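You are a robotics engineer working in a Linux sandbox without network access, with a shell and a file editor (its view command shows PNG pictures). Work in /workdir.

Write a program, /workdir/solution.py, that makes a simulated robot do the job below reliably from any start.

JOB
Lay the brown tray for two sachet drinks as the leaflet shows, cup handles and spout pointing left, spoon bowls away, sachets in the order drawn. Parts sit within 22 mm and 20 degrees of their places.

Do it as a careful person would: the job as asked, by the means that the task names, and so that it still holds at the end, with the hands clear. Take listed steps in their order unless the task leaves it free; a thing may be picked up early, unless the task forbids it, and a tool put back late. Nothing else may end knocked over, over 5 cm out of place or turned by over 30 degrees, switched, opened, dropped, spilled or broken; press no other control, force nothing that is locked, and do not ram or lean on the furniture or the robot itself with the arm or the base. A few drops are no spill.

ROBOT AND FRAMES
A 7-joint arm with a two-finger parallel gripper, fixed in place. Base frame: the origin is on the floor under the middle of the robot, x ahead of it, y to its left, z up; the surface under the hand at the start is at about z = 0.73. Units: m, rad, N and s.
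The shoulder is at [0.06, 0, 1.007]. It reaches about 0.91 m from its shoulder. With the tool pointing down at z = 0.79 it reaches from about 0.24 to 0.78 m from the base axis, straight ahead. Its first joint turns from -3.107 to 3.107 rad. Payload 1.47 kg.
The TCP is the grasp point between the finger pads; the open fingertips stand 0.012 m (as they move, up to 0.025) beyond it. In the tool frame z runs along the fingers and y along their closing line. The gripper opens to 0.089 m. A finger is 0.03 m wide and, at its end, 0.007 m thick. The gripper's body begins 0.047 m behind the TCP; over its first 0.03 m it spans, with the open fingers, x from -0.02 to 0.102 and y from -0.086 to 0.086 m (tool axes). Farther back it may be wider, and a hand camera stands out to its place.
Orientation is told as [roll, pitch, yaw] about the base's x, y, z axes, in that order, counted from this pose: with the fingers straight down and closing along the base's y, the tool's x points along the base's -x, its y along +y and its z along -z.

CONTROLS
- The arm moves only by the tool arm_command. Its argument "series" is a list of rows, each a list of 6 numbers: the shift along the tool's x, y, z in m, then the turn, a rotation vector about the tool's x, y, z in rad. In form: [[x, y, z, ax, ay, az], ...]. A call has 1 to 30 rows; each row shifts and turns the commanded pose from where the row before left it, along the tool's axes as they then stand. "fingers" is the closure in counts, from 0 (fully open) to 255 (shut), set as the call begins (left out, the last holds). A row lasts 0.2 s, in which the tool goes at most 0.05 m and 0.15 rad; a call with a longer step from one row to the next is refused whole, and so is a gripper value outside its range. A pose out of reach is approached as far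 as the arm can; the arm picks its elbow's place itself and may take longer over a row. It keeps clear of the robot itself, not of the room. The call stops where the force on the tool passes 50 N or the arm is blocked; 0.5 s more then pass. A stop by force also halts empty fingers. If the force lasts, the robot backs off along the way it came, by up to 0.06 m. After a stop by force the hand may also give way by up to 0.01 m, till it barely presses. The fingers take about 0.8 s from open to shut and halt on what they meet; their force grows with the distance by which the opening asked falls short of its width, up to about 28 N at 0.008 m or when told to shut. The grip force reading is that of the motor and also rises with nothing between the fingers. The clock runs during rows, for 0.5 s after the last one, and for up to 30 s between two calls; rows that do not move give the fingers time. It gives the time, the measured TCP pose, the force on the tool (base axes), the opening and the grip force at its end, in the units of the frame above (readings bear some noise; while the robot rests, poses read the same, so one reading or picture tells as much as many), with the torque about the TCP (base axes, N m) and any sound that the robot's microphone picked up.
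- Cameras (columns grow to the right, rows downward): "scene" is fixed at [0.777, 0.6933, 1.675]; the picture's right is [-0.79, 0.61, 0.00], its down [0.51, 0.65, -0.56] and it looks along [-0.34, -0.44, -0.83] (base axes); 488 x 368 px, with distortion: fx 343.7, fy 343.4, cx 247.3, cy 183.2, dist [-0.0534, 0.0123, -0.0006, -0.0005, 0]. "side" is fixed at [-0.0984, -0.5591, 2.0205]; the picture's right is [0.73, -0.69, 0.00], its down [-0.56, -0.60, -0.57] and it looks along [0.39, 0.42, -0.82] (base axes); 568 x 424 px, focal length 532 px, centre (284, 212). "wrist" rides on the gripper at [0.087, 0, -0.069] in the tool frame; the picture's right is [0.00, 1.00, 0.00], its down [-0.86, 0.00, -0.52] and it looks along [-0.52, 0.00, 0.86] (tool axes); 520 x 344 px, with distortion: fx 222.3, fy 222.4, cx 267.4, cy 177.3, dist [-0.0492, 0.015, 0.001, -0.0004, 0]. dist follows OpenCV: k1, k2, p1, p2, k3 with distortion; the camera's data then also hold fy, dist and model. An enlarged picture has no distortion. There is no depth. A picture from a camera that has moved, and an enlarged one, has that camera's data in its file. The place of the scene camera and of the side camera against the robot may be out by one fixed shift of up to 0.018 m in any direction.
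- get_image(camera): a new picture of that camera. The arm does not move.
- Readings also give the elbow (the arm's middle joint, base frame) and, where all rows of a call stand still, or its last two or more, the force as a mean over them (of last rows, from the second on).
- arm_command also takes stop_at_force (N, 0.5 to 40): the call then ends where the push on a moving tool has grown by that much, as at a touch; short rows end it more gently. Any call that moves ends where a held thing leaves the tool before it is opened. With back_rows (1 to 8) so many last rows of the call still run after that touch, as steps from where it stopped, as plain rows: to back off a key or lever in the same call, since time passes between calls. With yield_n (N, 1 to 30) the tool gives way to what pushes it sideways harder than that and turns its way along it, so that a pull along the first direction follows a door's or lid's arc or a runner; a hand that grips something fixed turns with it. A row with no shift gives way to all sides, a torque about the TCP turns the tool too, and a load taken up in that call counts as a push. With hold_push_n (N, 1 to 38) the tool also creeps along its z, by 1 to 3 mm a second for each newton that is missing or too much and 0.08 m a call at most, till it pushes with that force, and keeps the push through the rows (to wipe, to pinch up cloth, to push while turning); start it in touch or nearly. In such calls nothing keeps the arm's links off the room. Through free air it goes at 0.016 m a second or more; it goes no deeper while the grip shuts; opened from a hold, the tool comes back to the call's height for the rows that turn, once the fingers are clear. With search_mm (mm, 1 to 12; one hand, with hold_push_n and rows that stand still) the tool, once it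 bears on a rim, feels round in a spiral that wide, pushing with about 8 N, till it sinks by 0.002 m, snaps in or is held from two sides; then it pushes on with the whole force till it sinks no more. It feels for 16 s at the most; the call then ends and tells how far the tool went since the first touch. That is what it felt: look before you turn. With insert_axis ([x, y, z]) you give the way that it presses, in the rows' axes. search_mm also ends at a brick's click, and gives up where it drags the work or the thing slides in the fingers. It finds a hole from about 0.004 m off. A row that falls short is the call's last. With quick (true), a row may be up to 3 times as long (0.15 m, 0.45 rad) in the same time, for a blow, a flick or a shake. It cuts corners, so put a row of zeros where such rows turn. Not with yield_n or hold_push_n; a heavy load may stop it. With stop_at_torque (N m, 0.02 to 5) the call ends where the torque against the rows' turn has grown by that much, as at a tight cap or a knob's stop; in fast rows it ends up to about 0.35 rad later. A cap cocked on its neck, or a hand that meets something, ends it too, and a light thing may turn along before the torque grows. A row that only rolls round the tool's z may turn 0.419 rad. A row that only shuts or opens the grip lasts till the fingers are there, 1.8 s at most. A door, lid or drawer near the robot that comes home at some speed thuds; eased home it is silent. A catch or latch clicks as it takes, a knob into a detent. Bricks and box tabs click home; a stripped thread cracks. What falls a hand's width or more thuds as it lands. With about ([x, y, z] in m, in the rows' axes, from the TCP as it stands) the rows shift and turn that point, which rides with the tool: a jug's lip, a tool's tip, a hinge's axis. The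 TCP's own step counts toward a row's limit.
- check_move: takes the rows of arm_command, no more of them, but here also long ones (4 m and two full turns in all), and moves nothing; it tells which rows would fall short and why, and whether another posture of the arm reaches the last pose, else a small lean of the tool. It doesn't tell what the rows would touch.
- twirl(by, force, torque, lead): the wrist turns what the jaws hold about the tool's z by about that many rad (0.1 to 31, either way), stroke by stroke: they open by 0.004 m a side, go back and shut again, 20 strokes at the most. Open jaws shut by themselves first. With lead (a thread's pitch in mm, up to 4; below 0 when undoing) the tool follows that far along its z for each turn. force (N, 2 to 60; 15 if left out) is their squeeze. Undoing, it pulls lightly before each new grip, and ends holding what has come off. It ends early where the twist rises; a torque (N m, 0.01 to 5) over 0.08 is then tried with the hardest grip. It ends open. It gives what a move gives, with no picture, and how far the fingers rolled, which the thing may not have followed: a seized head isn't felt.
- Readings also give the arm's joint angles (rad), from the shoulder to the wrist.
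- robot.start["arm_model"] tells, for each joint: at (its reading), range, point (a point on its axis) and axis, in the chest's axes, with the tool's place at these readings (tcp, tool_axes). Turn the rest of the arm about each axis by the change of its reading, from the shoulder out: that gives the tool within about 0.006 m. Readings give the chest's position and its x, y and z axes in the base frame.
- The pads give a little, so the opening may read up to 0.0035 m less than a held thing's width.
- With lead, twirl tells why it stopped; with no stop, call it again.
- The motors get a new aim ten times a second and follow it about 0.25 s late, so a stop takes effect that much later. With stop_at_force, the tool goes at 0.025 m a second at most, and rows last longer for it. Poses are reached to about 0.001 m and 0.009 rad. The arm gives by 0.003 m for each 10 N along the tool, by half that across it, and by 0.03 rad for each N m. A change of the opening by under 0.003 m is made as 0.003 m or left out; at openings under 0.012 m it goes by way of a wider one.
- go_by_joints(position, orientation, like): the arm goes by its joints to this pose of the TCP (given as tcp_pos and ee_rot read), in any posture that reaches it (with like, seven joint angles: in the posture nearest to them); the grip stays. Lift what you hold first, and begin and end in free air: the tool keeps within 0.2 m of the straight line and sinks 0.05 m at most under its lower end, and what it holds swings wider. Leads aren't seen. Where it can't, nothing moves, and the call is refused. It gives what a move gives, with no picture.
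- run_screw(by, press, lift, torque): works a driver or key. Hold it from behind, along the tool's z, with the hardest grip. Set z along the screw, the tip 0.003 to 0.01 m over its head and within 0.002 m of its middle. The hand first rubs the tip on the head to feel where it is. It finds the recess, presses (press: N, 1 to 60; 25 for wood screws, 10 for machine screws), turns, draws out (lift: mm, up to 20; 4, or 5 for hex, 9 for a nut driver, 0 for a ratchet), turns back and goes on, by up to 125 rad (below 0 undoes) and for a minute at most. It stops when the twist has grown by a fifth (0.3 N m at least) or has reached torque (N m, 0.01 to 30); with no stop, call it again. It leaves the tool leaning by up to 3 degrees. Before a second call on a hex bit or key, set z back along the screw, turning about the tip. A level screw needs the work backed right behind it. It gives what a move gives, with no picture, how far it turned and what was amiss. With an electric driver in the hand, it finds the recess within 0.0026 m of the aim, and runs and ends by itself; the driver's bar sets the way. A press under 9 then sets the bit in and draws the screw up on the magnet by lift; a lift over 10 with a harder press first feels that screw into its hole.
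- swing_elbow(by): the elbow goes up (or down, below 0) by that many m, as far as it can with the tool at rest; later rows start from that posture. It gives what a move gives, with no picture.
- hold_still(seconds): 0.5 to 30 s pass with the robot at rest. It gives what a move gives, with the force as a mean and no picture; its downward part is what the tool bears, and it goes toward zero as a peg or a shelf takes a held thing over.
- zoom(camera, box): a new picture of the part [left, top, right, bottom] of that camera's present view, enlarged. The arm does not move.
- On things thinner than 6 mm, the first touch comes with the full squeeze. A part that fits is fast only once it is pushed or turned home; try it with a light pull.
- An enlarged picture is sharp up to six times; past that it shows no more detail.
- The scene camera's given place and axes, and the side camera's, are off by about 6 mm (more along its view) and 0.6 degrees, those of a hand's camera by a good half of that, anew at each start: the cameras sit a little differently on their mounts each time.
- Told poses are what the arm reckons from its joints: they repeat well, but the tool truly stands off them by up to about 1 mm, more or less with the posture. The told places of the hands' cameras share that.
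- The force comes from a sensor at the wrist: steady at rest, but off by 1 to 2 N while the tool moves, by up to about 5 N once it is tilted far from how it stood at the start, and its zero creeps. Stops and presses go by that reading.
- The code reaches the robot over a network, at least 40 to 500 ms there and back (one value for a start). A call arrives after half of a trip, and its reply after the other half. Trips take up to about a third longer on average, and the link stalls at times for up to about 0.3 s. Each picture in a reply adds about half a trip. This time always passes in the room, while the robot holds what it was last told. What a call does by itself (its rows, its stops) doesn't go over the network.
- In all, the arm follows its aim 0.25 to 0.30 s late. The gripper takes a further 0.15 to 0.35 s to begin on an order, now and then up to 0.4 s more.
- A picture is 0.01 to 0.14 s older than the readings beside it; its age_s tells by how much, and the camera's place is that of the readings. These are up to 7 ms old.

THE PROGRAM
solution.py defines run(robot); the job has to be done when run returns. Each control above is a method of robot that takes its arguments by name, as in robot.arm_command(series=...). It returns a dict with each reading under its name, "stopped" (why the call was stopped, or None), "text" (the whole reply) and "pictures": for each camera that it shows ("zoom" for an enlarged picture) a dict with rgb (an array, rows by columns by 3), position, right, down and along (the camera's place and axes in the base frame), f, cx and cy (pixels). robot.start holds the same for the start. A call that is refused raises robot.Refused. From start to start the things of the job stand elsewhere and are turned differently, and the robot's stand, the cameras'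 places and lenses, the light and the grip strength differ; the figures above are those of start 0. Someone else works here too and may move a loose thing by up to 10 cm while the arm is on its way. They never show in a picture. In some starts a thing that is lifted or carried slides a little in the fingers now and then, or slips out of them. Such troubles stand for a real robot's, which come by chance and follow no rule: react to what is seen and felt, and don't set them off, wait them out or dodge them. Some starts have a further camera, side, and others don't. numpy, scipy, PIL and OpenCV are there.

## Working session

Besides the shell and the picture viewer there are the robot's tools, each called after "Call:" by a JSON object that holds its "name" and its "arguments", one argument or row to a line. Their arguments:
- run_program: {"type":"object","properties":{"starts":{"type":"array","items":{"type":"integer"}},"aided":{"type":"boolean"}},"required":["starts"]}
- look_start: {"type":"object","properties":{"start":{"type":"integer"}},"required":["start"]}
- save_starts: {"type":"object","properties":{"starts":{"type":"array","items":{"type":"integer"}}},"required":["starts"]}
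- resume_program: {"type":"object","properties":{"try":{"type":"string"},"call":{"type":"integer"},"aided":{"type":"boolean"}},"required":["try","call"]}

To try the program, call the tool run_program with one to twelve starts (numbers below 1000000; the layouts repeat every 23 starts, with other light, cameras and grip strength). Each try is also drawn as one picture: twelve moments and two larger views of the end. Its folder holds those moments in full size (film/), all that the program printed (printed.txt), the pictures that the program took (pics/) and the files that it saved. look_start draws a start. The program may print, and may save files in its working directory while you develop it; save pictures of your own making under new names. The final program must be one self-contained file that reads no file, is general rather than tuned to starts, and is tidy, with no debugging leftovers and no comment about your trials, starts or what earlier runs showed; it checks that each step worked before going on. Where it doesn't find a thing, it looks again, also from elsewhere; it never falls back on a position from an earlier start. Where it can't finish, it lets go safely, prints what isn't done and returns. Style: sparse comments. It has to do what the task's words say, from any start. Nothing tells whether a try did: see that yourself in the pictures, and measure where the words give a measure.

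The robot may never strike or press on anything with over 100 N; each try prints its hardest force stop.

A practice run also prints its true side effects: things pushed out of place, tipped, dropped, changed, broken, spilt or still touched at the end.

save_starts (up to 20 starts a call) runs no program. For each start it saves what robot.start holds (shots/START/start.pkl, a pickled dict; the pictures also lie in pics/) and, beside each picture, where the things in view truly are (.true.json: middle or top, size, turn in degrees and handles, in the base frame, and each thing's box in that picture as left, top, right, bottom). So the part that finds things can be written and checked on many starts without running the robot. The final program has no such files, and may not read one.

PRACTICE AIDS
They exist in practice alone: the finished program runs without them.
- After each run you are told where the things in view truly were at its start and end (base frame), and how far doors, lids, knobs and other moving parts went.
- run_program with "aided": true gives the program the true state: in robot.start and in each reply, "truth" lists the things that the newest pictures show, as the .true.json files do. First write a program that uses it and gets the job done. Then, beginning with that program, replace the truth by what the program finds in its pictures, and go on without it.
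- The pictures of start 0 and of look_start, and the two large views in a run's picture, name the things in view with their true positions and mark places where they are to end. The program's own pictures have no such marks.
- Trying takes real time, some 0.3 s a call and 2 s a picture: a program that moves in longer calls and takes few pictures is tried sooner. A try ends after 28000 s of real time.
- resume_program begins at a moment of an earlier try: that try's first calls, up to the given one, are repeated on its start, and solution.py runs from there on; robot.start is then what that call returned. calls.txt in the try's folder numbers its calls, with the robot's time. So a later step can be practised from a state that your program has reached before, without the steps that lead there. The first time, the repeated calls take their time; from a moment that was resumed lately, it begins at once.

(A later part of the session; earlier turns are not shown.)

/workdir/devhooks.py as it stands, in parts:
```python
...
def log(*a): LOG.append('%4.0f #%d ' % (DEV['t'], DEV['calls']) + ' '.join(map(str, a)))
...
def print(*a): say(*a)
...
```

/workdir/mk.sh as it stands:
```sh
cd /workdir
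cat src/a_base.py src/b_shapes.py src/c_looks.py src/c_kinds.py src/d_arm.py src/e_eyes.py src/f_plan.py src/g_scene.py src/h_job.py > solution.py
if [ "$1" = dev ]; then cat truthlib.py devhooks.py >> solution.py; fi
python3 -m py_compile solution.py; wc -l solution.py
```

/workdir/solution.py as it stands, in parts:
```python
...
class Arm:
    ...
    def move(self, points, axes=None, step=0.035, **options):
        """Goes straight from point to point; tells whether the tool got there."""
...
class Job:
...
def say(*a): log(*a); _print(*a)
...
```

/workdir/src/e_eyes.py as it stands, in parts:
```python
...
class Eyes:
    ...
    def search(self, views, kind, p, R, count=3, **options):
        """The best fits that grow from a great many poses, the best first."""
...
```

Call:
{"name": "run_program", "arguments": {
  "starts": [712,713,714,715,716,717,718,719,720,721,722,723]
}}

```text
start 712: the program ran to its end; ended at 960 s after 539 calls; force stops 0; side effects: none; picture: runs/050_start712/film.png
truly, at the start (base frame, m): serving tray middle [0.42, -0.01, 0.74], turned -90.0 degrees; saucer middle [0.289, 0.337, 0.739], turned -70.0 degrees; cup middle [0.516, 0.301, 0.76], turned -34.0 degrees; spoon middle [0.466, 0.453, 0.809], turned -139.0 degrees; saucer middle [0.292, -0.332, 0.739], turned 176.0 degrees; cup middle [0.479, -0.314, 0.76], turned 25.0 degrees; spoon middle [0.462, 0.474, 0.809], turned 159.0 degrees; sachet rack middle [0.407, -0.487, 0.746], turned -76.0 degrees; orange sachet middle [0.646, -0.325, 0.775], turned -90.0 degrees; lemon sachet middle [0.582, -0.325, 0.775], turned -90.0 degrees; berry sachet middle [0.614, -0.325, 0.775], turned -90.0 degrees; hot water pot middle [0.679, 0.286, 0.776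], turned -129.0 degrees; pot lid middle [0.303, 0.495, 0.743], turned -78.0 degrees; sugar bowl middle [0.619, -0.425, 0.757], turned -72.0 degrees; sugar lid middle [0.53, -0.475, 0.743], turned -167.0 degrees; leaflet middle [0.73, -0.062, 0.863], turned -91.0 degrees
truly, at the end (base frame, m): serving tray middle [0.42, -0.01, 0.74], turned -90.0 degrees; saucer middle [0.359, 0.126, 0.744], turned -159.0 degrees; cup middle [0.362, 0.143, 0.77], turned 90.0 degrees; spoon middle [0.382, -0.183, 0.742], turned -1.0 degrees; saucer middle [0.359, -0.081, 0.744], turned -122.0 degrees; cup middle [0.36, -0.072, 0.77], turned 90.0 degrees; spoon middle [0.374, 0.026, 0.742], turned 1.0 degrees; sachet rack middle [0.499, 0.136, 0.751], turned 1.0 degrees; orange sachet middle [0.499, 0.167, 0.78], turned 0.0 degrees; lemon sachet middle [0.5, 0.134, 0.78], turned 1.0 degrees; berry sachet middle [0.5, 0.103, 0.78], turned 2.0 degrees; hot water pot middle [0.509, -0.057, 0.781], turned -90.0 degrees; pot lid middle [0.508, -0.052, 0.834], turned -136.0 degrees; sugar bowl middle [0.518, -0.18, 0.762], turned -42.0 degrees; sugar lid middle [0.518, -0.179, 0.797], turned -137.0 degrees; spoon pot middle [0.478, 0.467, 0.78], turned -73.0 degrees
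rack: the fingers met something
The tray is laid.
t 959 calls 539 pics 188 cpu 66 real 565

start 713: the program ran to its end; ended at 902 s after 552 calls; force stops 0; side effects: none; picture: runs/050_start713/film.png
truly, at the start (base frame, m): serving tray middle [0.47, 0.04, 0.74], turned -90.0 degrees; saucer middle [0.362, 0.399, 0.739], turned -95.0 degrees; cup middle [0.543, 0.352, 0.76], turned 5.0 degrees; spoon middle [0.515, 0.509, 0.809], turned -130.0 degrees; saucer middle [0.353, -0.288, 0.739], turned -86.0 degrees; cup middle [0.529, -0.264, 0.76], turned 25.0 degrees; spoon middle [0.507, 0.529, 0.809], turned 167.0 degrees; sachet rack middle [0.506, -0.427, 0.746], turned -169.0 degrees; orange sachet middle [0.696, -0.275, 0.775], turned -90.0 degrees; lemon sachet middle [0.632, -0.275, 0.775], turned -90.0 degrees; berry sachet middle [0.664, -0.275, 0.775], turned -90.0 degrees; hot water pot middle [0.715, 0.337, 0.776], turned 107.0 degrees; pot lid middle [0.737, 0.477, 0.743], turned 37.0 degrees; sugar bowl middle [0.614, -0.462, 0.757], turned 21.0 degrees; sugar lid middle [0.39, -0.449, 0.743], turned 19.0 degrees; leaflet middle [0.774, 0.009, 0.863], turned -98.0 degrees
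truly, at the end (base frame, m): serving tray middle [0.47, 0.04, 0.74], turned -90.0 degrees; saucer middle [0.407, 0.177, 0.744], turned 159.0 degrees; cup middle [0.41, 0.192, 0.77], turned 89.0 degrees; spoon middle [0.428, -0.134, 0.742], turned -1.0 degrees; saucer middle [0.409, -0.028, 0.744], turned -13.0 degrees; cup middle [0.409, -0.018, 0.77], turned 91.0 degrees; spoon middle [0.423, 0.071, 0.742], turned 0.0 degrees; sachet rack middle [0.55, 0.184, 0.751], turned 0.0 degrees; orange sachet middle [0.551, 0.218, 0.78], turned 0.0 degrees; lemon sachet middle [0.55, 0.182, 0.78], turned 0.0 degrees; berry sachet middle [0.551, 0.151, 0.78], turned 0.0 degrees; hot water pot middle [0.558, -0.008, 0.781], turned -90.0 degrees; pot lid middle [0.558, -0.004, 0.834], turned -22.0 degrees; sugar bowl middle [0.566, -0.131, 0.762], turned 51.0 degrees; sugar lid middle [0.567, -0.131, 0.797], turned 65.0 degrees; leaflet middle [0.774, 0.009, 0.863], turned -98.0 degrees
left spoon: it slipped in the fingers
The tray is laid.
t 902 calls 552 pics 190 cpu 71 real 582

start 714: the program ran to its end; ended at 1014 s after 557 calls; force stops 0; side effects: none; picture: runs/050_start714/film.png
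truly, at the start (base frame, m): serving tray middle [0.432, -0.024, 0.74], turned -88.0 degrees; saucer middle [0.285, 0.407, 0.739], turned 108.0 degrees; cup middle [0.5, 0.303, 0.76], turned 4.0 degrees; spoon middle [0.481, 0.416, 0.809], turned -162.0 degrees; saucer middle [0.298, -0.363, 0.739], turned -92.0 degrees; cup middle [0.483, -0.348, 0.76], turned -6.0 degrees; spoon middle [0.484, 0.437, 0.809], turned 136.0 degrees; sachet rack middle [0.447, -0.507, 0.746], turned 159.0 degrees; orange sachet middle [0.646, -0.325, 0.775], turned -90.0 degrees; lemon sachet middle [0.582, -0.325, 0.775], turned -90.0 degrees; berry sachet middle [0.614, -0.325, 0.775], turned -90.0 degrees; hot water pot middle [0.68, 0.373, 0.776], turned -38.0 degrees; pot lid middle [0.4, 0.558, 0.743], turned -106.0 degrees; sugar bowl middle [0.647, -0.428, 0.757], turned -111.0 degrees; sugar lid middle [0.312, -0.534, 0.743], turned -50.0 degrees; leaflet middle [0.728, -0.049, 0.863], turned -97.0 degrees
truly, at the end (base frame, m): serving tray middle [0.432, -0.024, 0.74], turned -88.0 degrees; saucer middle [0.365, 0.111, 0.744], turned -11.0 degrees; cup middle [0.369, 0.127, 0.77], turned 89.0 degrees; spoon middle [0.399, -0.198, 0.742], turned 3.0 degrees; saucer middle [0.375, -0.098, 0.744], turned 1.0 degrees; cup middle [0.377, -0.089, 0.77], turned 94.0 degrees; spoon middle [0.387, 0.008, 0.742], turned 2.0 degrees; sachet rack middle [0.506, 0.122, 0.751], turned -178.0 degrees; orange sachet middle [0.505, 0.155, 0.78], turned 1.0 degrees; lemon sachet middle [0.506, 0.124, 0.78], turned 2.0 degrees; berry sachet middle [0.506, 0.092, 0.78], turned 3.0 degrees; hot water pot middle [0.525, -0.069, 0.781], turned -88.0 degrees; pot lid middle [0.525,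 -0.064, 0.834], turned 180.0 degrees; sugar bowl middle [0.532, -0.19, 0.762], turned -94.0 degrees; sugar lid middle [0.533, -0.19, 0.797], turned -18.0 degrees; spoon pot middle [0.496, 0.425, 0.78], turned -95.0 degrees
left saucer: it slipped in the fingers
pot: the fingers met something
The tray is laid.
t 1013 calls 557 pics 193 cpu 72 real 586

start 715: the program ran to its end; ended at 1026 s after 594 calls; force stops 0; side effects: none; picture: runs/050_start715/film.png
truly, at the start (base frame, m): serving tray middle [0.42, 0.09, 0.74], turned -90.0 degrees; saucer middle [0.301, 0.438, 0.739], turned -87.0 degrees; cup middle [0.507, 0.396, 0.76], turned 2.0 degrees; spoon middle [0.455, 0.515, 0.809], turned -156.0 degrees; saucer middle [0.281, -0.259, 0.739], turned -90.0 degrees; cup middle [0.466, -0.239, 0.76], turned 20.0 degrees; spoon middle [0.457, 0.536, 0.809], turned 142.0 degrees; sachet rack middle [0.441, -0.396, 0.746], turned 147.0 degrees; orange sachet middle [0.646, -0.225, 0.775], turned -90.0 degrees; lemon sachet middle [0.582, -0.225, 0.775], turned -90.0 degrees; berry sachet middle [0.614, -0.225, 0.775], turned -90.0 degrees; hot water pot middle [0.646, 0.482, 0.776], turned -88.0 degrees; pot lid middle [0.401, 0.649, 0.743], turned 45.0 degrees; sugar bowl middle [0.559, -0.397, 0.757], turned -178.0 degrees; sugar lid middle [0.301, -0.396, 0.743], turned -174.0 degrees; spoon pot middle [0.47, 0.525, 0.78], turned -90.0 degrees
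truly, at the end (base frame, m): serving tray middle [0.42, 0.09, 0.74], turned -90.0 degrees; saucer middle [0.357, 0.227, 0.744], turned 153.0 degrees; cup middle [0.361, 0.243, 0.77], turned 87.0 degrees; spoon middle [0.381, -0.081, 0.742], turned -1.0 degrees; saucer middle [0.358, 0.021, 0.744], turned 29.0 degrees; cup middle [0.359, 0.029, 0.77], turned 90.0 degrees; spoon middle [0.377, 0.121, 0.742], turned 6.0 degrees; sachet rack middle [0.492, 0.236, 0.751], turned -180.0 degrees; orange sachet middle [0.492, 0.266, 0.78], turned 0.0 degrees; lemon sachet middle [0.492, 0.234, 0.78], turned 0.0 degrees; berry sachet middle [0.493, 0.203, 0.78], turned 1.0 degrees; hot water pot middle [0.509, 0.045, 0.781], turned -89.0 degrees; pot lid middle [0.509, 0.049, 0.834], turned -14.0 degrees; sugar bowl middle [0.515, -0.077, 0.762], turned -144.0 degrees; sugar lid middle [0.514, -0.076, 0.797], turned -129.0 degrees; leaflet middle [0.716, 0.08, 0.863], turned -99.0 degrees
truly, parts that move: light switch rocker turns from -7 (shut) to 7 (open) degrees: 7 at the start, 7 to 7 on the way, 7 at the end
right spoon: it slipped in the fingers
   stop right spoon [ 34.1 562.3 108.5] yaw -87 tilt 59 False
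pot lid: it has been moved
The tray is laid.
t 1026 calls 594 pics 205 cpu 82 real 636

start 716: the program ran to its end; ended at 1070 s after 541 calls; force stops 0; side effects: none; picture: runs/050_start716/film.png
truly, at the start (base frame, m): serving tray middle [0.47, -0.01, 0.74], turned -90.0 degrees; saucer middle [0.351, 0.325, 0.739], turned -96.0 degrees; cup middle [0.529, 0.295, 0.76], turned -25.0 degrees; spoon middle [0.537, 0.426, 0.809], turned -178.0 degrees; saucer middle [0.342, -0.399, 0.739], turned 107.0 degrees; cup middle [0.529, -0.314, 0.76], turned 25.0 degrees; spoon middle [0.546, 0.445, 0.809], turned 120.0 degrees; sachet rack middle [0.817, -0.324, 0.746], turned 76.0 degrees; orange sachet middle [0.696, -0.325, 0.775], turned -90.0 degrees; lemon sachet middle [0.632, -0.325, 0.775], turned -90.0 degrees; berry sachet middle [0.664, -0.325, 0.775], turned -90.0 degrees; hot water pot middle [0.756, 0.365, 0.776], turned -30.0 degrees; pot lid middle [0.327, 0.491, 0.744], turned -109.0 degrees; sugar bowl middle [0.556, -0.504, 0.757], turned -61.0 degrees; sugar lid middle [0.426, -0.567, 0.743], turned 137.0 degrees
truly, at the end (base frame, m): serving tray middle [0.47, -0.01, 0.74], turned -90.0 degrees; saucer middle [0.408, 0.126, 0.744], turned 138.0 degrees; cup middle [0.411, 0.141, 0.77], turned 91.0 degrees; spoon middle [0.426, -0.185, 0.742], turned 0.0 degrees; saucer middle [0.41, -0.081, 0.744], turned -163.0 degrees; cup middle [0.411, -0.073, 0.77], turned 91.0 degrees; spoon middle [0.429, 0.02, 0.742], turned 4.0 degrees; sachet rack middle [0.545, 0.136, 0.751], turned -179.0 degrees; orange sachet middle [0.545, 0.166, 0.78], turned 1.0 degrees; lemon sachet middle [0.545, 0.136, 0.78],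 turned 1.0 degrees; berry sachet middle [0.547, 0.103, 0.78], turned 2.0 degrees; hot water pot middle [0.557, -0.058, 0.781], turned -90.0 degrees; pot lid middle [0.557, -0.054, 0.834], turned -169.0 degrees; sugar bowl middle [0.564, -0.182, 0.762], turned -34.0 degrees; sugar lid middle [0.564, -0.182, 0.797], turned -177.0 degrees; spoon pot middle [0.555, 0.432, 0.78], turned -109.0 degrees
truly, parts that move: light switch rocker turns from -7 (shut) to 7 (open) degrees: 7 at the start, 7 to 7 on the way, 7 at the end
left saucer: it slipped in the fingers
The tray is laid.
t 1069 calls 541 pics 187 cpu 75 real 630

start 717: the program ran to its end; ended at 948 s after 543 calls; force stops 0; side effects: none; picture: runs/050_start717/film.png
truly, at the start (base frame, m): serving tray middle [0.455, -0.069, 0.74], turned -88.0 degrees; saucer middle [0.303, 0.314, 0.739], turned -101.0 degrees; cup middle [0.476, 0.242, 0.76], turned -18.0 degrees; spoon middle [0.48, 0.369, 0.809], turned -158.0 degrees; saucer middle [0.291, -0.44, 0.739], turned -101.0 degrees; cup middle [0.451, -0.395, 0.76], turned 77.0 degrees; spoon middle [0.482, 0.39, 0.809], turned 139.0 degrees; sachet rack middle [0.56, -0.532, 0.746], turned -171.0 degrees; orange sachet middle [0.646, -0.375, 0.775], turned -90.0 degrees; lemon sachet middle [0.582, -0.375, 0.775], turned -90.0 degrees; berry sachet middle [0.614, -0.375, 0.775], turned -90.0 degrees; hot water pot middle [0.65, 0.363, 0.776], turned 150.0 degrees; pot lid middle [0.284, 0.511, 0.743], turned 62.0 degrees; sugar bowl middle [0.665, -0.505, 0.757], turned -66.0 degrees; sugar lid middle [0.308, -0.593, 0.743], turned -54.0 degrees; spoon pot middle [0.495, 0.379, 0.78], turned -93.0 degrees
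truly, at the end (base frame, m): serving tray middle [0.455, -0.069, 0.74], turned -88.0 degrees; saucer middle [0.391, 0.067, 0.744], turned -159.0 degrees; cup middle [0.395, 0.083, 0.77], turned 90.0 degrees; spoon middle [0.418, -0.242, 0.742], turned 1.0 degrees; saucer middle [0.397, -0.139, 0.744], turned 7.0 degrees; cup middle [0.396, -0.129, 0.77], turned 91.0 degrees; spoon middle [0.408, -0.035, 0.742], turned 2.0 degrees; sachet rack middle [0.53, 0.079, 0.751], turned -178.0 degrees; orange sachet middle [0.529, 0.109, 0.78], turned 2.0 degrees; lemon sachet middle [0.531, 0.08, 0.78], turned 3.0 degrees; berry sachet middle [0.532, 0.047, 0.78], turned 3.0 degrees; hot water pot middle [0.545, -0.111, 0.781], turned -88.0 degrees; pot lid middle [0.545, -0.107, 0.834], turned -11.0 degrees; sugar bowl middle [0.559, -0.236, 0.762], turned -64.0 degrees; sugar lid middle [0.559, -0.236, 0.797], turned -22.0 degrees; spoon pot middle [0.495, 0.379, 0.78], turned -93.0 degrees
truly, parts that move: light switch rocker turns from -7 (shut) to 7 (open) degrees: 7 at the start, 7 to 7 on the way, 7 at the end
rack: it slipped in the fingers
The tray is laid.
t 947 calls 543 pics 187 cpu 70 real 587

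start 718: the program ran to its end; ended at 1077 s after 591 calls; force stops 0; side effects: none; picture: runs/050_start718/film.png
truly, at the start (base frame, m): serving tray middle [0.47, -0.06, 0.74], turned -90.0 degrees; saucer middle [0.346, 0.3, 0.739], turned -95.0 degrees; cup middle [0.548, 0.249, 0.76], turned -20.0 degrees; spoon middle [0.507, 0.392, 0.809], turned -161.0 degrees; saucer middle [0.353, -0.399, 0.739], turned -96.0 degrees; cup middle [0.532, -0.372, 0.76], turned 29.0 degrees; spoon middle [0.511, 0.413, 0.809], turned 137.0 degrees; sachet rack middle [0.46, -0.547, 0.746], turned -104.0 degrees; orange sachet middle [0.696, -0.375, 0.775], turned -90.0 degrees; lemon sachet middle [0.632, -0.375, 0.775], turned -90.0 degrees; berry sachet middle [0.664, -0.375, 0.775], turned -90.0 degrees; hot water pot middle [0.714, 0.255, 0.776], turned -7.0 degrees; pot lid middle [0.642, 0.436, 0.744], turned -63.0 degrees; sugar bowl middle [0.741, -0.486, 0.757], turned -54.0 degrees; sugar lid middle [0.323, -0.573, 0.743], turned -18.0 degrees; spoon pot middle [0.523, 0.401, 0.78], turned -95.0 degrees
truly, at the end (base frame, m): serving tray middle [0.44, -0.149, 0.74], turned -76.0 degrees; saucer middle [0.354, -0.029, 0.744], turned 144.0 degrees; cup middle [0.353, -0.014, 0.77], turned 104.0 degrees; spoon middle [0.441, -0.327, 0.742], turned 13.0 degrees; saucer middle [0.398, -0.238, 0.744], turned 79.0 degrees; cup middle [0.396, -0.23, 0.77], turned 104.0 degrees; spoon middle [0.388, -0.128, 0.742], turned 13.0 degrees; sachet rack middle [0.479, 0.007, 0.751], turned 14.0 degrees; orange sachet middle [0.472, 0.036, 0.78], turned 14.0 degrees; lemon sachet middle [0.479, 0.005, 0.78], turned 14.0 degrees; berry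 sachet middle [0.485, -0.023, 0.78], turned 15.0 degrees; hot water pot middle [0.54, -0.178, 0.781], turned -73.0 degrees; pot lid middle [0.538, -0.175, 0.834], turned -109.0 degrees; sugar bowl middle [0.575, -0.293, 0.762], turned -101.0 degrees; sugar lid middle [0.575, -0.294, 0.797], turned 11.0 degrees; leaflet middle [0.763, -0.11, 0.863], turned -93.0 degrees
truly, parts that move: light switch rocker turns from -7 (shut) to 7 (open) degrees: 7 at the start, 7 to 7 on the way, 7 at the end
left saucer: it slipped in the fingers
left saucer: it has been moved
left saucer: it slipped in the fingers
The tray is laid.
t 1077 calls 591 pics 203 cpu 87 real 628

start 719: the program ran to its end; ended at 938 s after 540 calls; force stops 0; side effects: none; picture: runs/050_start719/film.png
truly, at the start (base frame, m): serving tray middle [0.42, 0.09, 0.74], turned -90.0 degrees; saucer middle [0.311, 0.425, 0.739], turned -95.0 degrees; cup middle [0.479, 0.395, 0.76], turned -25.0 degrees; spoon middle [0.489, 0.516, 0.809], turned -157.0 degrees; saucer middle [0.304, -0.235, 0.739], turned -99.0 degrees; cup middle [0.479, -0.214, 0.76], turned 25.0 degrees; spoon middle [0.492, 0.537, 0.809], turned 140.0 degrees; sachet rack middle [0.456, -0.369, 0.746], turned 14.0 degrees; orange sachet middle [0.646, -0.225, 0.775], turned -90.0 degrees; lemon sachet middle [0.582, -0.225, 0.775], turned -90.0 degrees; berry sachet middle [0.614, -0.225, 0.775], turned -90.0 degrees; hot water pot middle [0.696, 0.487, 0.776], turned -141.0 degrees; pot lid middle [0.309, 0.569, 0.744], turned -130.0 degrees; sugar bowl middle [0.688, -0.329, 0.757], turned 142.0 degrees; sugar lid middle [0.293, -0.415, 0.743], turned 128.0 degrees; spoon pot middle [0.505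, 0.526, 0.78], turned -92.0 degrees
truly, at the end (base frame, m): serving tray middle [0.42, 0.09, 0.74], turned -90.0 degrees; saucer middle [0.362, 0.236, 0.744], turned 101.0 degrees; cup middle [0.367, 0.253, 0.77], turned 87.0 degrees; spoon middle [0.382, -0.079, 0.742], turned -2.0 degrees; saucer middle [0.361, 0.021, 0.744], turned -53.0 degrees; cup middle [0.364, 0.031, 0.77], turned 90.0 degrees; spoon middle [0.378, 0.129, 0.742], turned 0.0 degrees; sachet rack middle [0.507, 0.243, 0.751], turned 180.0 degrees; orange sachet middle [0.508, 0.273, 0.78], turned 0.0 degrees; lemon sachet middle [0.507, 0.241, 0.78], turned 0.0 degrees; berry sachet middle [0.506, 0.209, 0.78], turned 0.0 degrees; hot water pot middle [0.512, 0.046, 0.781], turned -89.0 degrees; pot lid middle [0.51, 0.05, 0.834], turned 169.0 degrees; sugar bowl middle [0.52, -0.075, 0.762], turned 156.0 degrees; sugar lid middle [0.52, -0.074, 0.797], turned 173.0 degrees; leaflet middle [0.707, 0.124, 0.863], turned -84.0 degrees
truly, parts that move: light switch rocker turns from -7 (shut) to 7 (open) degrees: 7 at the start, 7 to 7 on the way, 7 at the end
sugar bowl: the fingers met something
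The tray is laid.
t 938 calls 540 pics 188 cpu 67 real 571

start 720: the program ran to its end; ended at 838 s after 523 calls; force stops 0; side effects: none; picture: runs/050_start720/film.png
truly, at the start (base frame, m): serving tray middle [0.42, 0.04, 0.74], turned -90.0 degrees; saucer middle [0.289, 0.36, 0.739], turned -91.0 degrees; cup middle [0.471, 0.347, 0.76], turned -12.0 degrees; spoon middle [0.476, 0.512, 0.809], turned -144.0 degrees; saucer middle [0.277, -0.313, 0.739], turned -111.0 degrees; cup middle [0.479, -0.264, 0.76], turned 25.0 degrees; spoon middle [0.473, 0.532, 0.809], turned 154.0 degrees; sachet rack middle [0.45, -0.39, 0.746], turned 0.0 degrees; orange sachet middle [0.646, -0.275, 0.775], turned -90.0 degrees; lemon sachet middle [0.582, -0.275, 0.775], turned -90.0 degrees; berry sachet middle [0.614, -0.275, 0.775], turned -90.0 degrees; hot water pot middle [0.659, 0.353, 0.776], turned -70.0 degrees; pot lid middle [0.337, 0.547, 0.743], turned -88.0 degrees; sugar bowl middle [0.565, -0.452, 0.757], turned -150.0 degrees; sugar lid middle [0.438, -0.493, 0.743], turned -41.0 degrees; leaflet middle [0.712, -0.006, 0.863], turned -87.0 degrees
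truly, at the end (base frame, m): serving tray middle [0.419, 0.04, 0.74], turned -90.0 degrees; saucer middle [0.352, 0.174, 0.744], turned 163.0 degrees; cup middle [0.355, 0.191, 0.77], turned 90.0 degrees; spoon middle [0.379, -0.136, 0.742], turned 0.0 degrees; saucer middle [0.356, -0.033, 0.744], turned -65.0 degrees; cup middle [0.357, -0.023, 0.77], turned 90.0 degrees; spoon middle [0.371, 0.073, 0.742], turned 1.0 degrees; sachet rack middle [0.498, 0.186, 0.751], turned 0.0 degrees; orange sachet middle [0.497, 0.216, 0.78], turned 0.0 degrees; lemon sachet middle [0.498, 0.187, 0.78], turned 0.0 degrees; berry sachet middle [0.499, 0.153, 0.78], turned 1.0 degrees; hot water pot middle [0.508, -0.009, 0.781], turned -86.0 degrees; pot lid middle [0.507, -0.004, 0.834], turned -149.0 degrees; sugar bowl middle [0.516, -0.132, 0.762], turned -119.0 degrees; sugar lid middle [0.516, -0.132, 0.797], turned -10.0 degrees; spoon pot middle [0.486, 0.529, 0.78], turned -72.0 degrees
truly, parts that move: light switch rocker turns from -7 (shut) to 7 (open) degrees: 7 at the start, 7 to 7 on the way, 7 at the end
The tray is laid.
t 838 calls 523 pics 182 cpu 63 real 538

start 721: the program ran to its end; ended at 1046 s after 540 calls; force stops 0; side effects: none; picture: runs/050_start721/film.png
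truly, at the start (base frame, m): serving tray middle [0.47, -0.01, 0.74], turned -90.0 degrees; saucer middle [0.315, 0.378, 0.739], turned -114.0 degrees; cup middle [0.521, 0.297, 0.76], turned -27.0 degrees; spoon middle [0.584, 0.434, 0.809], turned -149.0 degrees; saucer middle [0.35, -0.35, 0.739], turned -84.0 degrees; cup middle [0.529, -0.314, 0.76], turned 25.0 degrees; spoon middle [0.583, 0.455, 0.809], turned 148.0 degrees; sachet rack middle [0.533, -0.475, 0.746], turned -6.0 degrees; orange sachet middle [0.696, -0.325, 0.775], turned -90.0 degrees; lemon sachet middle [0.632, -0.325, 0.775], turned -90.0 degrees; berry sachet middle [0.664, -0.325, 0.775], turned -90.0 degrees; hot water pot middle [0.723, 0.38, 0.776], turned -80.0 degrees; pot lid middle [0.365, 0.547, 0.743], turned -134.0 degrees; sugar bowl middle [0.746, -0.456, 0.757], turned -35.0 degrees; sugar lid middle [0.438, -0.559, 0.743], turned 19.0 degrees; leaflet middle [0.77, -0.033, 0.863], turned -96.0 degrees
truly, at the end (base frame, m): serving tray middle [0.47, -0.01, 0.74], turned -90.0 degrees; saucer middle [0.409, 0.127, 0.744], turned 141.0 degrees; cup middle [0.41, 0.142, 0.77], turned 91.0 degrees; spoon middle [0.427, -0.185, 0.742], turned 0.0 degrees; saucer middle [0.411, -0.079, 0.744], turned -10.0 degrees; cup middle [0.412, -0.07, 0.77], turned 89.0 degrees; spoon middle [0.425, 0.024, 0.742], turned 0.0 degrees; sachet rack middle [0.546, 0.135, 0.751], turned 1.0 degrees; orange sachet middle [0.546, 0.165, 0.78], turned 1.0 degrees; lemon sachet middle [0.546, 0.133, 0.78], turned 1.0 degrees; berry sachet middle [0.546, 0.104, 0.78], turned 2.0 degrees; hot water pot middle [0.56, -0.057, 0.781], turned -88.0 degrees; pot lid middle [0.56, -0.052,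 0.834], turned 166.0 degrees; sugar bowl middle [0.565, -0.18, 0.762], turned -50.0 degrees; sugar lid middle [0.565, -0.18, 0.797], turned 64.0 degrees; spoon pot middle [0.597, 0.447, 0.78], turned -82.0 degrees
left cup: the fingers met something
The tray is laid.
t 1046 calls 540 pics 188 cpu 68 real 582

start 722: the program ran to its end; ended at 866 s after 523 calls; force stops 0; side effects: none; picture: runs/050_start722/film.png
truly, at the start (base frame, m): serving tray middle [0.42, 0.04, 0.74], turned -90.0 degrees; saucer middle [0.302, 0.377, 0.739], turned -104.0 degrees; cup middle [0.494, 0.356, 0.76], turned -3.0 degrees; spoon middle [0.493, 0.505, 0.809], turned -154.0 degrees; saucer middle [0.301, -0.301, 0.739], turned -98.0 degrees; cup middle [0.479, -0.264, 0.76], turned 25.0 degrees; spoon middle [0.493, 0.525, 0.809], turned 144.0 degrees; sachet rack middle [0.496, -0.431, 0.746], turned -93.0 degrees; orange sachet middle [0.646, -0.275, 0.775], turned -90.0 degrees; lemon sachet middle [0.582, -0.275, 0.775], turned -90.0 degrees; berry sachet middle [0.614, -0.275, 0.775], turned -90.0 degrees; hot water pot middle [0.649, 0.325, 0.776], turned -115.0 degrees; pot lid middle [0.295, 0.564, 0.743], turned 169.0 degrees; sugar bowl middle [0.607, -0.411, 0.757], turned -150.0 degrees; sugar lid middle [0.319, -0.467, 0.743], turned 119.0 degrees
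truly, at the end (base frame, m): serving tray middle [0.42, 0.04, 0.74], turned -90.0 degrees; saucer middle [0.36, 0.175, 0.744], turned 152.0 degrees; cup middle [0.364, 0.191, 0.77], turned 88.0 degrees; spoon middle [0.38, -0.135, 0.742], turned -1.0 degrees; saucer middle [0.363, -0.032, 0.744], turned -54.0 degrees; cup middle [0.364, -0.023, 0.77], turned 89.0 degrees; spoon middle [0.376, 0.075, 0.742], turned 0.0 degrees; sachet rack middle [0.502, 0.182, 0.751], turned 1.0 degrees; orange sachet middle [0.502, 0.214, 0.78], turned -1.0 degrees; lemon sachet middle [0.503, 0.184, 0.78], turned 1.0 degrees; berry sachet middle [0.503, 0.151, 0.78], turned 2.0 degrees; hot water pot middle [0.51, -0.009, 0.781], turned -91.0 degrees; pot lid middle [0.511, -0.006, 0.834], turned 110.0 degrees; sugar bowl middle [0.516, -0.13, 0.762], turned -135.0 degrees; sugar lid middle [0.517, -0.129, 0.797], turned 163.0 degrees; spoon pot middle [0.506, 0.518, 0.78], turned -84.0 degrees
truly, parts that move: light switch rocker turns from -7 (shut) to 7 (open) degrees: 7 at the start, 7 to 7 on the way, 7 at the end
The tray is laid.
t 866 calls 523 pics 182 cpu 65 real 504

start 723: the program ran to its end; ended at 927 s after 529 calls; force stops 0; side effects: none; picture: runs/050_start723/film.png
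truly, at the start (base frame, m): serving tray middle [0.42, -0.01, 0.74], turned -90.0 degrees; saucer middle [0.355, 0.307, 0.739], turned -92.0 degrees; cup middle [0.518, 0.31, 0.76], turned 5.0 degrees; spoon middle [0.462, 0.46, 0.809], turned -150.0 degrees; saucer middle [0.294, -0.358, 0.739], turned -89.0 degrees; cup middle [0.479, -0.314, 0.76], turned 25.0 degrees; spoon middle [0.461, 0.48, 0.809], turned 147.0 degrees; sachet rack middle [0.444, -0.475, 0.746], turned 8.0 degrees; orange sachet middle [0.646, -0.325, 0.775], turned -90.0 degrees; lemon sachet middle [0.582, -0.325, 0.775], turned -90.0 degrees; berry sachet middle [0.614, -0.325, 0.775], turned -90.0 degrees; hot water pot middle [0.699, 0.327, 0.776], turned 34.0 degrees; pot lid middle [0.281, 0.503, 0.743], turned 77.0 degrees; sugar bowl middle [0.558, -0.522, 0.757], turned -164.0 degrees; sugar lid middle [0.617, -0.431, 0.743], turned -78.0 degrees; leaflet middle [0.71, 0.003, 0.863], turned -98.0 degrees
truly, at the end (base frame, m): serving tray middle [0.42, -0.01, 0.74], turned -90.0 degrees; saucer middle [0.356, 0.124, 0.744], turned 148.0 degrees; cup middle [0.359, 0.138, 0.77], turned 90.0 degrees; spoon middle [0.375, -0.183, 0.742], turned -1.0 degrees; saucer middle [0.355, -0.08, 0.744], turned 2.0 degrees; cup middle [0.357, -0.071, 0.77], turned 89.0 degrees; spoon middle [0.374, 0.026, 0.742], turned -1.0 degrees; sachet rack middle [0.494, 0.134, 0.751], turned 180.0 degrees; orange sachet middle [0.494, 0.164, 0.78], turned 0.0 degrees; lemon sachet middle [0.494, 0.135, 0.78], turned 0.0 degrees; berry sachet middle [0.494, 0.101, 0.78], turned 1.0 degrees; hot water pot middle [0.506, -0.058, 0.781], turned -94.0 degrees; pot lid middle [0.507, -0.052, 0.834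], turned 16.0 degrees; sugar bowl middle [0.514, -0.18, 0.762], turned -150.0 degrees; sugar lid middle [0.514, -0.18, 0.797], turned -65.0 degrees; leaflet middle [0.71, 0.003, 0.863], turned -98.0 degrees
The tray is laid.
t 926 calls 529 pics 182 cpu 64 real 562
```

```bash
cd /workdir; grep -n -A42 -m1 "LAY left saucer" runs/050_start718/log.txt | cut -c1-165; grep " tray " runs/050_start718/log.txt | cut -c1-110 | head -4
```

```text
41: 316 #170 LAY left saucer
42- 320 #174   fit[72] tray 0.47 at [469.8 -62.2 730. ] moved [ 0.  -2.3  0. ] yaw 0 tilt 0  cpu 0.2
43- 325 #178   fit[74] saucer 0.86 at [345.1 299.3 730. ] moved [-0.1  0.   0. ] yaw 0 tilt 0  cpu 0.1
44- 325 #178    plan[2] tilt 50 open 16 cost 0.0 skew 0.0 h 0.84 cpu 0.5
45- 341 #184    shut 7.6
46- 343 #185       stopped stopped in row 7: the held thing left the tool; the commanded pose is now the measured one w 0.0
47- 347 #187 left saucer: it slipped in the fingers
48- 347 #187 LAY left saucer
49- 351 #191   fit[77] tray 0.75 at [469.8 -60.  730. ] moved [0. 0. 0.] yaw 0 tilt 0  cpu 0.1
50- 356 #195   fit[79] saucer 0.86 at [344.1 303.5 730. ] moved [-0.3  5.2  0. ] yaw 0 tilt 0  cpu 2.6
51- 356 #195    plan[3] tilt 50 open 16 cost 0.0 skew 0.0 h 0.84 cpu 0.4
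52- 376 #201 left saucer: it has been moved
53- 376 #201 LAY left saucer
54- 381 #205   fit[82] tray 0.78 at [470.5 -60.1 730. ] moved [ 0.8 -0.2  0. ] yaw 0 tilt 0  cpu 0.2
55- 386 #209   fit[84] saucer 0.83 at [392.9 262.  730. ] moved [ 48.9 -41.5   0. ] yaw 0 tilt 0  cpu 3.0
56- 394 #213   fit[86] saucer 0.74 at [392.9 262.5 730. ] moved [-0.1  0.5  0. ] yaw 0 tilt 0  cpu 3.2
57- 394 #213    plan[4] tilt 50 open 16 cost 0.0 skew 0.0 h 0.84 cpu 0.7
58- 414 #219    shut 8.3
59- 430 #226       stopped stopped in row 21: the held thing left the tool; the commanded pose is now the measured on w 0.0
60- 432 #227    set [ 2.1 -0.   7.2] w 0.0
61- 434 #228 left saucer: it slipped in the fingers
62- 434 #228 LAY right saucer
63- 439 #232   fit[89] tray 0.44 at [ 440.5 -150.8  730. ] moved [-29.3 -90.9   0. ] yaw 14 tilt 0  cpu 0.2
64- 443 #236   fit[91] tray 0.53 at [ 440.3 -151.4  730. ] moved [-0.1 -0.6  0. ] yaw 14 tilt 0  cpu 0.2
65- 448 #240   fit[93] saucer 0.41 at [ 364.6 -475.2  730. ] moved [ 12.2 -76.1   0. ] yaw 0 tilt 0  cpu 0.1
66- 452 #244   fit[95] saucer 0.87 at [ 364.2 -474.8  730. ] moved [-0.3  0.4  0. ] yaw 0 tilt 0  cpu 0.1
67- 452 #244    plan[5] tilt 50 open 16 cost 0.0 skew 0.0 h 0.88 cpu 0.7
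68- 467 #250    shut 7.6
69- 491 #258    set [-0.1 -0.5  2.3] w 7.3
70- 499 #264   fit[98] saucer 0.96 at [ 396.6 -238.1  735. ] moved [-5.5 -1.6  0. ] yaw 0 tilt 0  cpu 0.1
71- 499 #264    end right saucer [-5.5 -1.6  0. ] yaw -14 tilt 0 True
72- 499 #264 LAY sugar bowl
73- 504 #268   fit[100] tray 0.50 at [ 440.3 -149.6  730. ] moved [-0.   1.8  0. ] yaw 14 tilt 0  cpu 0.1
74- 509 #272   fit[102] sugar bowl 0.49 at [ 740.6 -486.4  730. ] moved [ 0.3 -0.5  0. ] yaw 0 tilt 0  cpu 0.1
75- 509 #272    plan[6] tilt 32 open 76 cost 0.6 skew 0.0 h 0.87 cpu 0.5
76- 522 #277    shut 56.8
77- 536 #282    set [ 0.2  0.7 -0.3] w 56.8
78- 543 #288   fit[105] sugar bowl 0.49 at [ 574.1 -293.6  735. ] moved [-0.9  0.9  0. ] yaw 14 tilt 0  cpu 0.1
79- 543 #288    end sugar bowl [-0.9  0.9  0. ] yaw 0 tilt 0 True
80- 543 #288 LAY pot
81- 548 #292   fit[107] tray 0.51 at [ 439.7 -149.8  730. ] moved [-0.6  1.6  0. ] yaw 14 tilt 0  cpu 0.2
82- 552 #296   fit[109] pot 0.57 at [709.5 254.7 730. ] moved [ 0.6 -0.4  0. ] yaw 173 tilt 0  cpu 0.3
83- 552 #296    plan[7] tilt 0 open 89 cost 0.0 skew 0.0 h 0.86 cpu 0.2
 183 #111   fit[54] tray 0.77 at [470.5 -60.6 730. ] moved [ 0.8 -0.6  0. ] yaw 0 tilt 0  cpu 0.1
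 252 #144   fit[64] tray 0.66 at [470.6 -59.2 730. ] moved [0.8 0.7 0. ] yaw 0 tilt 0  cpu 0.2
 320 #174   fit[72] tray 0.47 at [469.8 -62.2 730. ] moved [ 0.  -2.3  0. ] yaw 0 tilt 0  cpu 0.2
 351 #191   fit[77] tray 0.75 at [469.8 -60.  730. ] moved [0. 0. 0.] yaw 0 tilt 0  cpu 0.1
```

```bash
cd /workdir; cat > probe.py <<'E'

def bring(self, part, plan, goal):
    arm = self.arm; points, axes = plan.carry
    def show(tag):
        g = self.robot.get_image(camera='scene'); r = LAST['r']
        say(tag, arm.p * 1e3, 'w %.2f' % (arm.width * 1e3), 'F', r['wrist_force'], 'T', r['wrist_torque'], [(t['name'][-4:], np.array(t['centre']) * 1e3, t.get('tilt')) for t in g.get('truth', []) if 'centre' in t and (t['name'] == 'serving tray' or t['name'] == 'saucer' and t['centre'][1] > -0.2)])
    say('at', arm.p * 1e3, 'plan', plan.approach[-1] * 1e3, plan.R[:, 2], 'end', points[-1] * 1e3)
    arm.move([plan.pull, points[0]], [plan.R, axes[0]], step=0.015); show('lifted')
    for leg in np.array_split(np.arange(1, len(points)), 4):
        arm.move(points[leg], axes[leg]); show('leg'); self.robot.get_image(camera='wrist')
    raise SystemExit
Job.bring = bring
LAST = {}
_read = Arm.read
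def read(self, r): LAST['r'] = r; return _read(self, r)
Arm.read = read
_run2 = run
def run(robot):
    try: _run2(robot)
    except SystemExit: pass
E
python3 mkr.py 050_start718 86 4; cat probe.py >> solution.py
```

```text
1340 solution.py
```

Call:
{"name": "resume_program", "arguments": {
  "try": "050_start718",
  "call": 219,
  "aided": true
}}

```text
start 718: the program ran to its end; ended at 428 s after 15 calls; force stops 0; side effects: none; picture: runs/051_start718/film.png
truly, at the start (base frame, m): serving tray middle [0.47, -0.06, 0.74], turned -90.0 degrees; saucer middle [0.346, 0.3, 0.739], turned -95.0 degrees; cup middle [0.548, 0.249, 0.76], turned -20.0 degrees; spoon middle [0.507, 0.392, 0.809], turned -161.0 degrees; saucer middle [0.353, -0.399, 0.739], turned -96.0 degrees; cup middle [0.532, -0.372, 0.76], turned 29.0 degrees; spoon middle [0.511, 0.413, 0.809], turned 137.0 degrees; sachet rack middle [0.46, -0.547, 0.746], turned -104.0 degrees; orange sachet middle [0.696, -0.375, 0.775], turned -90.0 degrees; lemon sachet middle [0.632, -0.375, 0.775], turned -90.0 degrees; berry sachet middle [0.664, -0.375, 0.775], turned -90.0 degrees; hot water pot middle [0.714, 0.255, 0.776], turned -7.0 degrees; pot lid middle [0.642, 0.436, 0.744], turned -63.0 degrees; sugar bowl middle [0.741, -0.486, 0.757], turned -54.0 degrees; sugar lid middle [0.323, -0.573, 0.743], turned -18.0 degrees; spoon pot middle [0.523, 0.401, 0.78], turned -95.0 degrees
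truly, at the end (base frame, m): serving tray middle [0.47, -0.08, 0.74], turned -88.0 degrees; saucer middle [0.379, 0.224, 0.739], turned -106.0 degrees; cup middle [0.548, 0.249, 0.76], turned -20.0 degrees; spoon middle [0.431, -0.254, 0.742], turned 1.0 degrees; saucer middle [0.353, -0.399, 0.739], turned -96.0 degrees; cup middle [0.532, -0.372, 0.76], turned 29.0 degrees; spoon middle [0.423, -0.047, 0.742], turned 1.0 degrees; sachet rack middle [0.46, -0.547, 0.746], turned -104.0 degrees; orange sachet middle [0.696, -0.375, 0.775], turned -90.0 degrees; lemon sachet middle [0.632, -0.375, 0.775], turned -90.0 degrees; berry sachet middle [0.664, -0.375, 0.775], turned -90.0 degrees; hot water pot middle [0.714, 0.255, 0.776], turned -7.0 degrees; pot lid middle [0.642, 0.436, 0.744], turned -63.0 degrees; sugar bowl middle [0.741, -0.486, 0.757], turned -54.0 degrees; sugar lid middle [0.323, -0.573, 0.743], turned -18.0 degrees; spoon pot middle [0.523, 0.401, 0.78], turned -95.0 degrees
truly, parts that move: light switch rocker turns from -7 (shut) to 7 (open) degrees: 7 at the start, 7 to 7 on the way, 7 at the end
at [372.9 336.2 759.4] plan [372.9 337.2 759.1] [ 0.2 -0.7 -0.6] end [486.2  97.1 844.1]
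lifted [372.8 336.4 843.5] w 5.00 F [0.2, -0.4, -2.4] T [0.03, 0.01, -0.03] [('tray', array([470., -60., 740.]), 0), ('ucer', array([394., 268., 798.]), 25)]
leg [377.6 266.9 843.8] w 0.00 F [0.3, 0.2, -0.8] T [-0.12, 0.02, -0.03] [('tray', array([470., -80., 740.]), 0), ('ucer', array([379., 224., 739.]), 0)]
leg [392.8 202.9 844.3] w 0.00 F [0.6, 0.1, -0.6] T [-0.08, 0.07, -0.06] [('tray', array([470., -80., 740.]), 0), ('ucer', array([379., 224., 739.]), 0)]
leg [440.  148.8 843.2] w 0.00 F [0.5, 0.5, -0.5] T [-0.09, 0.07, 0.01] [('tray', array([470., -80., 740.]), 0), ('ucer', array([379., 224., 739.]), 0)]
leg [486.2  97.3 844.6] w 0.00 F [0.8, 0.8, -1.0] T [-0.11, 0.16, 0.06] [('tray', array([470., -80., 740.]), 0), ('ucer', array([379., 224., 739.]), 0)]
t 427 calls 14 pics 0 cpu 1 real 11
```

```bash
cd /workdir; python3 - <<'E'
import re,glob,collections,numpy as np
R=[]
for f in sorted(glob.glob('runs/0[1-5]*/log.txt')):
    txt=open(f).read()
    if 'LAY' not in txt or int(f[5:8])<21: continue
    for blk in txt.split(' LAY ')[1:]:
        if 'saucer' not in blk.split('\n')[0] or 'DROP' in blk: continue
        a=re.search(r'#(\d+) +shut (\S+)',blk); b=re.search(r' set \[(.*?)\] w (\S+)',blk); e=re.search(r'end \w+ saucer \[(.*?)\]',blk); s=re.search(r'#(\d+) .*(slipped|barred)',blk); t=re.search(r'tilt (\d+) open',blk)
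        if a: R.append((float(b[2]) if b else -1,float(a[2]),f[5:17],t[1],e[1] if e else None,(int(s[1])-int(a[1]),s[2]) if s else ''))
R.sort(); print(len(R),'set w',np.percentile([r[0] for r in R if r[0]>0],[0,2,5,25,50,100]),'shut',np.percentile([r[1] for r in R],[0,5,50,95,100]))
for r in R[:30]: print(r)
print(np.percentile([r[1]-r[0] for r in R if r[0]>0],[0,50,75,90,95,98,100]))
E
```

```text
253 set w [3.6  4.88 5.6  6.5  6.9  8.4 ] shut [5.9 6.5 7.8 8.7 8.9]
(-1, 6.7, '050_start716', '50', None, (7, 'slipped'))
(-1, 6.8, '039_start619', '50', None, (8, 'slipped'))
(-1, 7.0, '050_start714', '50', None, (3, 'slipped'))
(-1, 7.2, '040_start619', '50', None, (7, 'slipped'))
(-1, 7.3, '039_start615', '50', None, (3, 'slipped'))
(-1, 7.6, '050_start718', '50', None, (3, 'slipped'))
(-1, 7.7, '038_start600', '50', None, (8, 'slipped'))
(-1, 8.4, '023_start413', '50', None, (4, 'slipped'))
(-1, 8.4, '036_start500', '49', None, (4, 'slipped'))
(-1, 8.5, '021_start300', '50', None, (3, 'slipped'))
(-1, 8.5, '041_start103', '50', None, (5, 'slipped'))
(0.0, 8.3, '050_start718', '50', None, (9, 'slipped'))
(3.6, 6.5, '022_start400', '50', '-8.9  1.2  0. ', '')
(4.0, 6.3, '023_start416', '50', '-8.6 -2.   0. ', '')
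(4.0, 8.0, '023_start413', '50', '-9.   5.9  0. ', '')
(4.4, 7.2, '041_start309', '50', '-8.2  4.8  0. ', '')
(4.8, 7.0, '021_start303', '50', '-7.6  2.3  0. ', '')
(4.9, 7.9, '039_start619', '44', ' 5.3 -5.2  0. ', '')
(5.2, 7.9, '039_start619', '50', '-8.5 -3.9  0. ', '')
(5.3, 6.4, '050_start720', '50', '-8.9 -3.   0. ', '')
(5.3, 7.6, '022_start401', '50', '-6.6  5.   0. ', '')
(5.4, 7.1, '022_start409', '50', '-6.8  4.8  0. ', '')
(5.5, 7.6, '022_start401', '50', '-8.5 -2.4  0. ', '')
(5.5, 8.4, '043_start710', '50', '-9.   1.3  0. ', '')
(5.6, 6.0, '026_start420', '50', '-3.9  0.2  0. ', '')
(5.6, 6.3, '022_start404', '50', '-5.5 -0.5  0. ', '')
(5.6, 6.3, '043_start704', '50', '-6.5  3.1  0. ', '')
(5.6, 6.4, '038_start601', '50', '-6.  -0.4  0. ', '')
(5.6, 7.3, '021_start310', '50', '-5.7  1.7  0. ', '')
(5.7, 5.9, '038_start607', '50', '-4.6  0.9  0. ', '')
[0.   0.8  1.   1.3  1.7  2.72 4.  ]
```

```bash
cd /workdir; python3 mkr.py 050_start718 86 4; sed -e "s/g = self.robot.get_image(camera='scene'); r = LAST/g = r = LAST/" -e "s/; self.robot.get_image(camera='wrist')//" probe.py >> solution.py
```

```text
1340 solution.py
```

Call:
{"name": "resume_program", "arguments": {
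  "try": "050_start718",
  "call": 219,
  "aided": true
}}

```text
start 718: the program ran to its end; ended at 424 s after 6 calls; force stops 0; side effects: dt saucer0 is still touched; picture: runs/052_start718/film.png
truly, at the start (base frame, m): serving tray middle [0.47, -0.06, 0.74], turned -90.0 degrees; saucer middle [0.346, 0.3, 0.739], turned -95.0 degrees; cup middle [0.548, 0.249, 0.76], turned -20.0 degrees; spoon middle [0.507, 0.392, 0.809], turned -161.0 degrees; saucer middle [0.353, -0.399, 0.739], turned -96.0 degrees; cup middle [0.532, -0.372, 0.76], turned 29.0 degrees; spoon middle [0.511, 0.413, 0.809], turned 137.0 degrees; sachet rack middle [0.46, -0.547, 0.746], turned -104.0 degrees; orange sachet middle [0.696, -0.375, 0.775], turned -90.0 degrees; lemon sachet middle [0.632, -0.375, 0.775], turned -90.0 degrees; berry sachet middle [0.664, -0.375, 0.775], turned -90.0 degrees; hot water pot middle [0.714, 0.255, 0.776], turned -7.0 degrees; pot lid middle [0.642, 0.436, 0.744], turned -63.0 degrees; sugar bowl middle [0.741, -0.486, 0.757], turned -54.0 degrees; sugar lid middle [0.323, -0.573, 0.743], turned -18.0 degrees; spoon pot middle [0.523, 0.401, 0.78], turned -95.0 degrees
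truly, at the end (base frame, m): serving tray middle [0.47, -0.06, 0.74], turned -90.0 degrees; saucer middle [0.415, 0.076, 0.796], turned 175.0 degrees; cup middle [0.548, 0.249, 0.76], turned -20.0 degrees; spoon middle [0.427, -0.234, 0.742], turned -1.0 degrees; saucer middle [0.353, -0.399, 0.739], turned -96.0 degrees; cup middle [0.532, -0.372, 0.76], turned 29.0 degrees; spoon middle [0.424, -0.027, 0.742], turned -1.0 degrees; sachet rack middle [0.46, -0.547, 0.746], turned -104.0 degrees; orange sachet middle [0.696, -0.375, 0.775], turned -90.0 degrees; lemon sachet middle [0.632, -0.375, 0.775], turned -90.0 degrees; berry sachet middle [0.664, -0.375, 0.775], turned -90.0 degrees; hot water pot middle [0.714, 0.255, 0.776], turned -7.0 degrees; pot lid middle [0.642, 0.436, 0.744], turned -63.0 degrees; sugar bowl middle [0.741, -0.486, 0.757], turned -54.0 degrees; sugar lid middle [0.323, -0.573, 0.743], turned -18.0 degrees; spoon pot middle [0.523, 0.401, 0.78], turned -95.0 degrees
at [372.9 336.2 759.4] plan [372.9 337.2 759.1] [ 0.2 -0.7 -0.6] end [486.2  97.1 844.1]
lifted [372.6 336.1 843.6] w 5.00 F [0.2, -0.1, -2.5] T [-0.01, 0.0, -0.03] [('tray', array([470., -60., 740.]), 0), ('ucer', array([393., 268., 798.]), 25)]
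leg [377.1 267.5 844.3] w 5.00 F [0.6, 0.4, -2.4] T [-0.04, 0.04, -0.06] [('tray', array([470., -60., 740.]), 0), ('ucer', array([370., 196., 800.]), 25)]
leg [394.2 202.5 843.8] w 5.00 F [0.6, 0.3, -2.3] T [-0.04, 0.04, -0.05] [('tray', array([470., -60., 740.]), 0), ('ucer', array([360., 139., 799.]), 25)]
leg [439.5 150.  844.1] w 4.00 F [0.6, 0.7, -2.3] T [-0.07, 0.04, 0.02] [('tray', array([470., -60., 740.]), 0), ('ucer', array([382., 104., 796.]), 26)]
leg [486.4  96.9 843.8] w 4.00 F [0.6, 1.0, -2.3] T [-0.1, 0.03, 0.09] [('tray', array([470., -60., 740.]), 0), ('ucer', array([415.,  77., 796.]), 26)]
t 424 calls 5 pics 0 cpu 1 real 7
```

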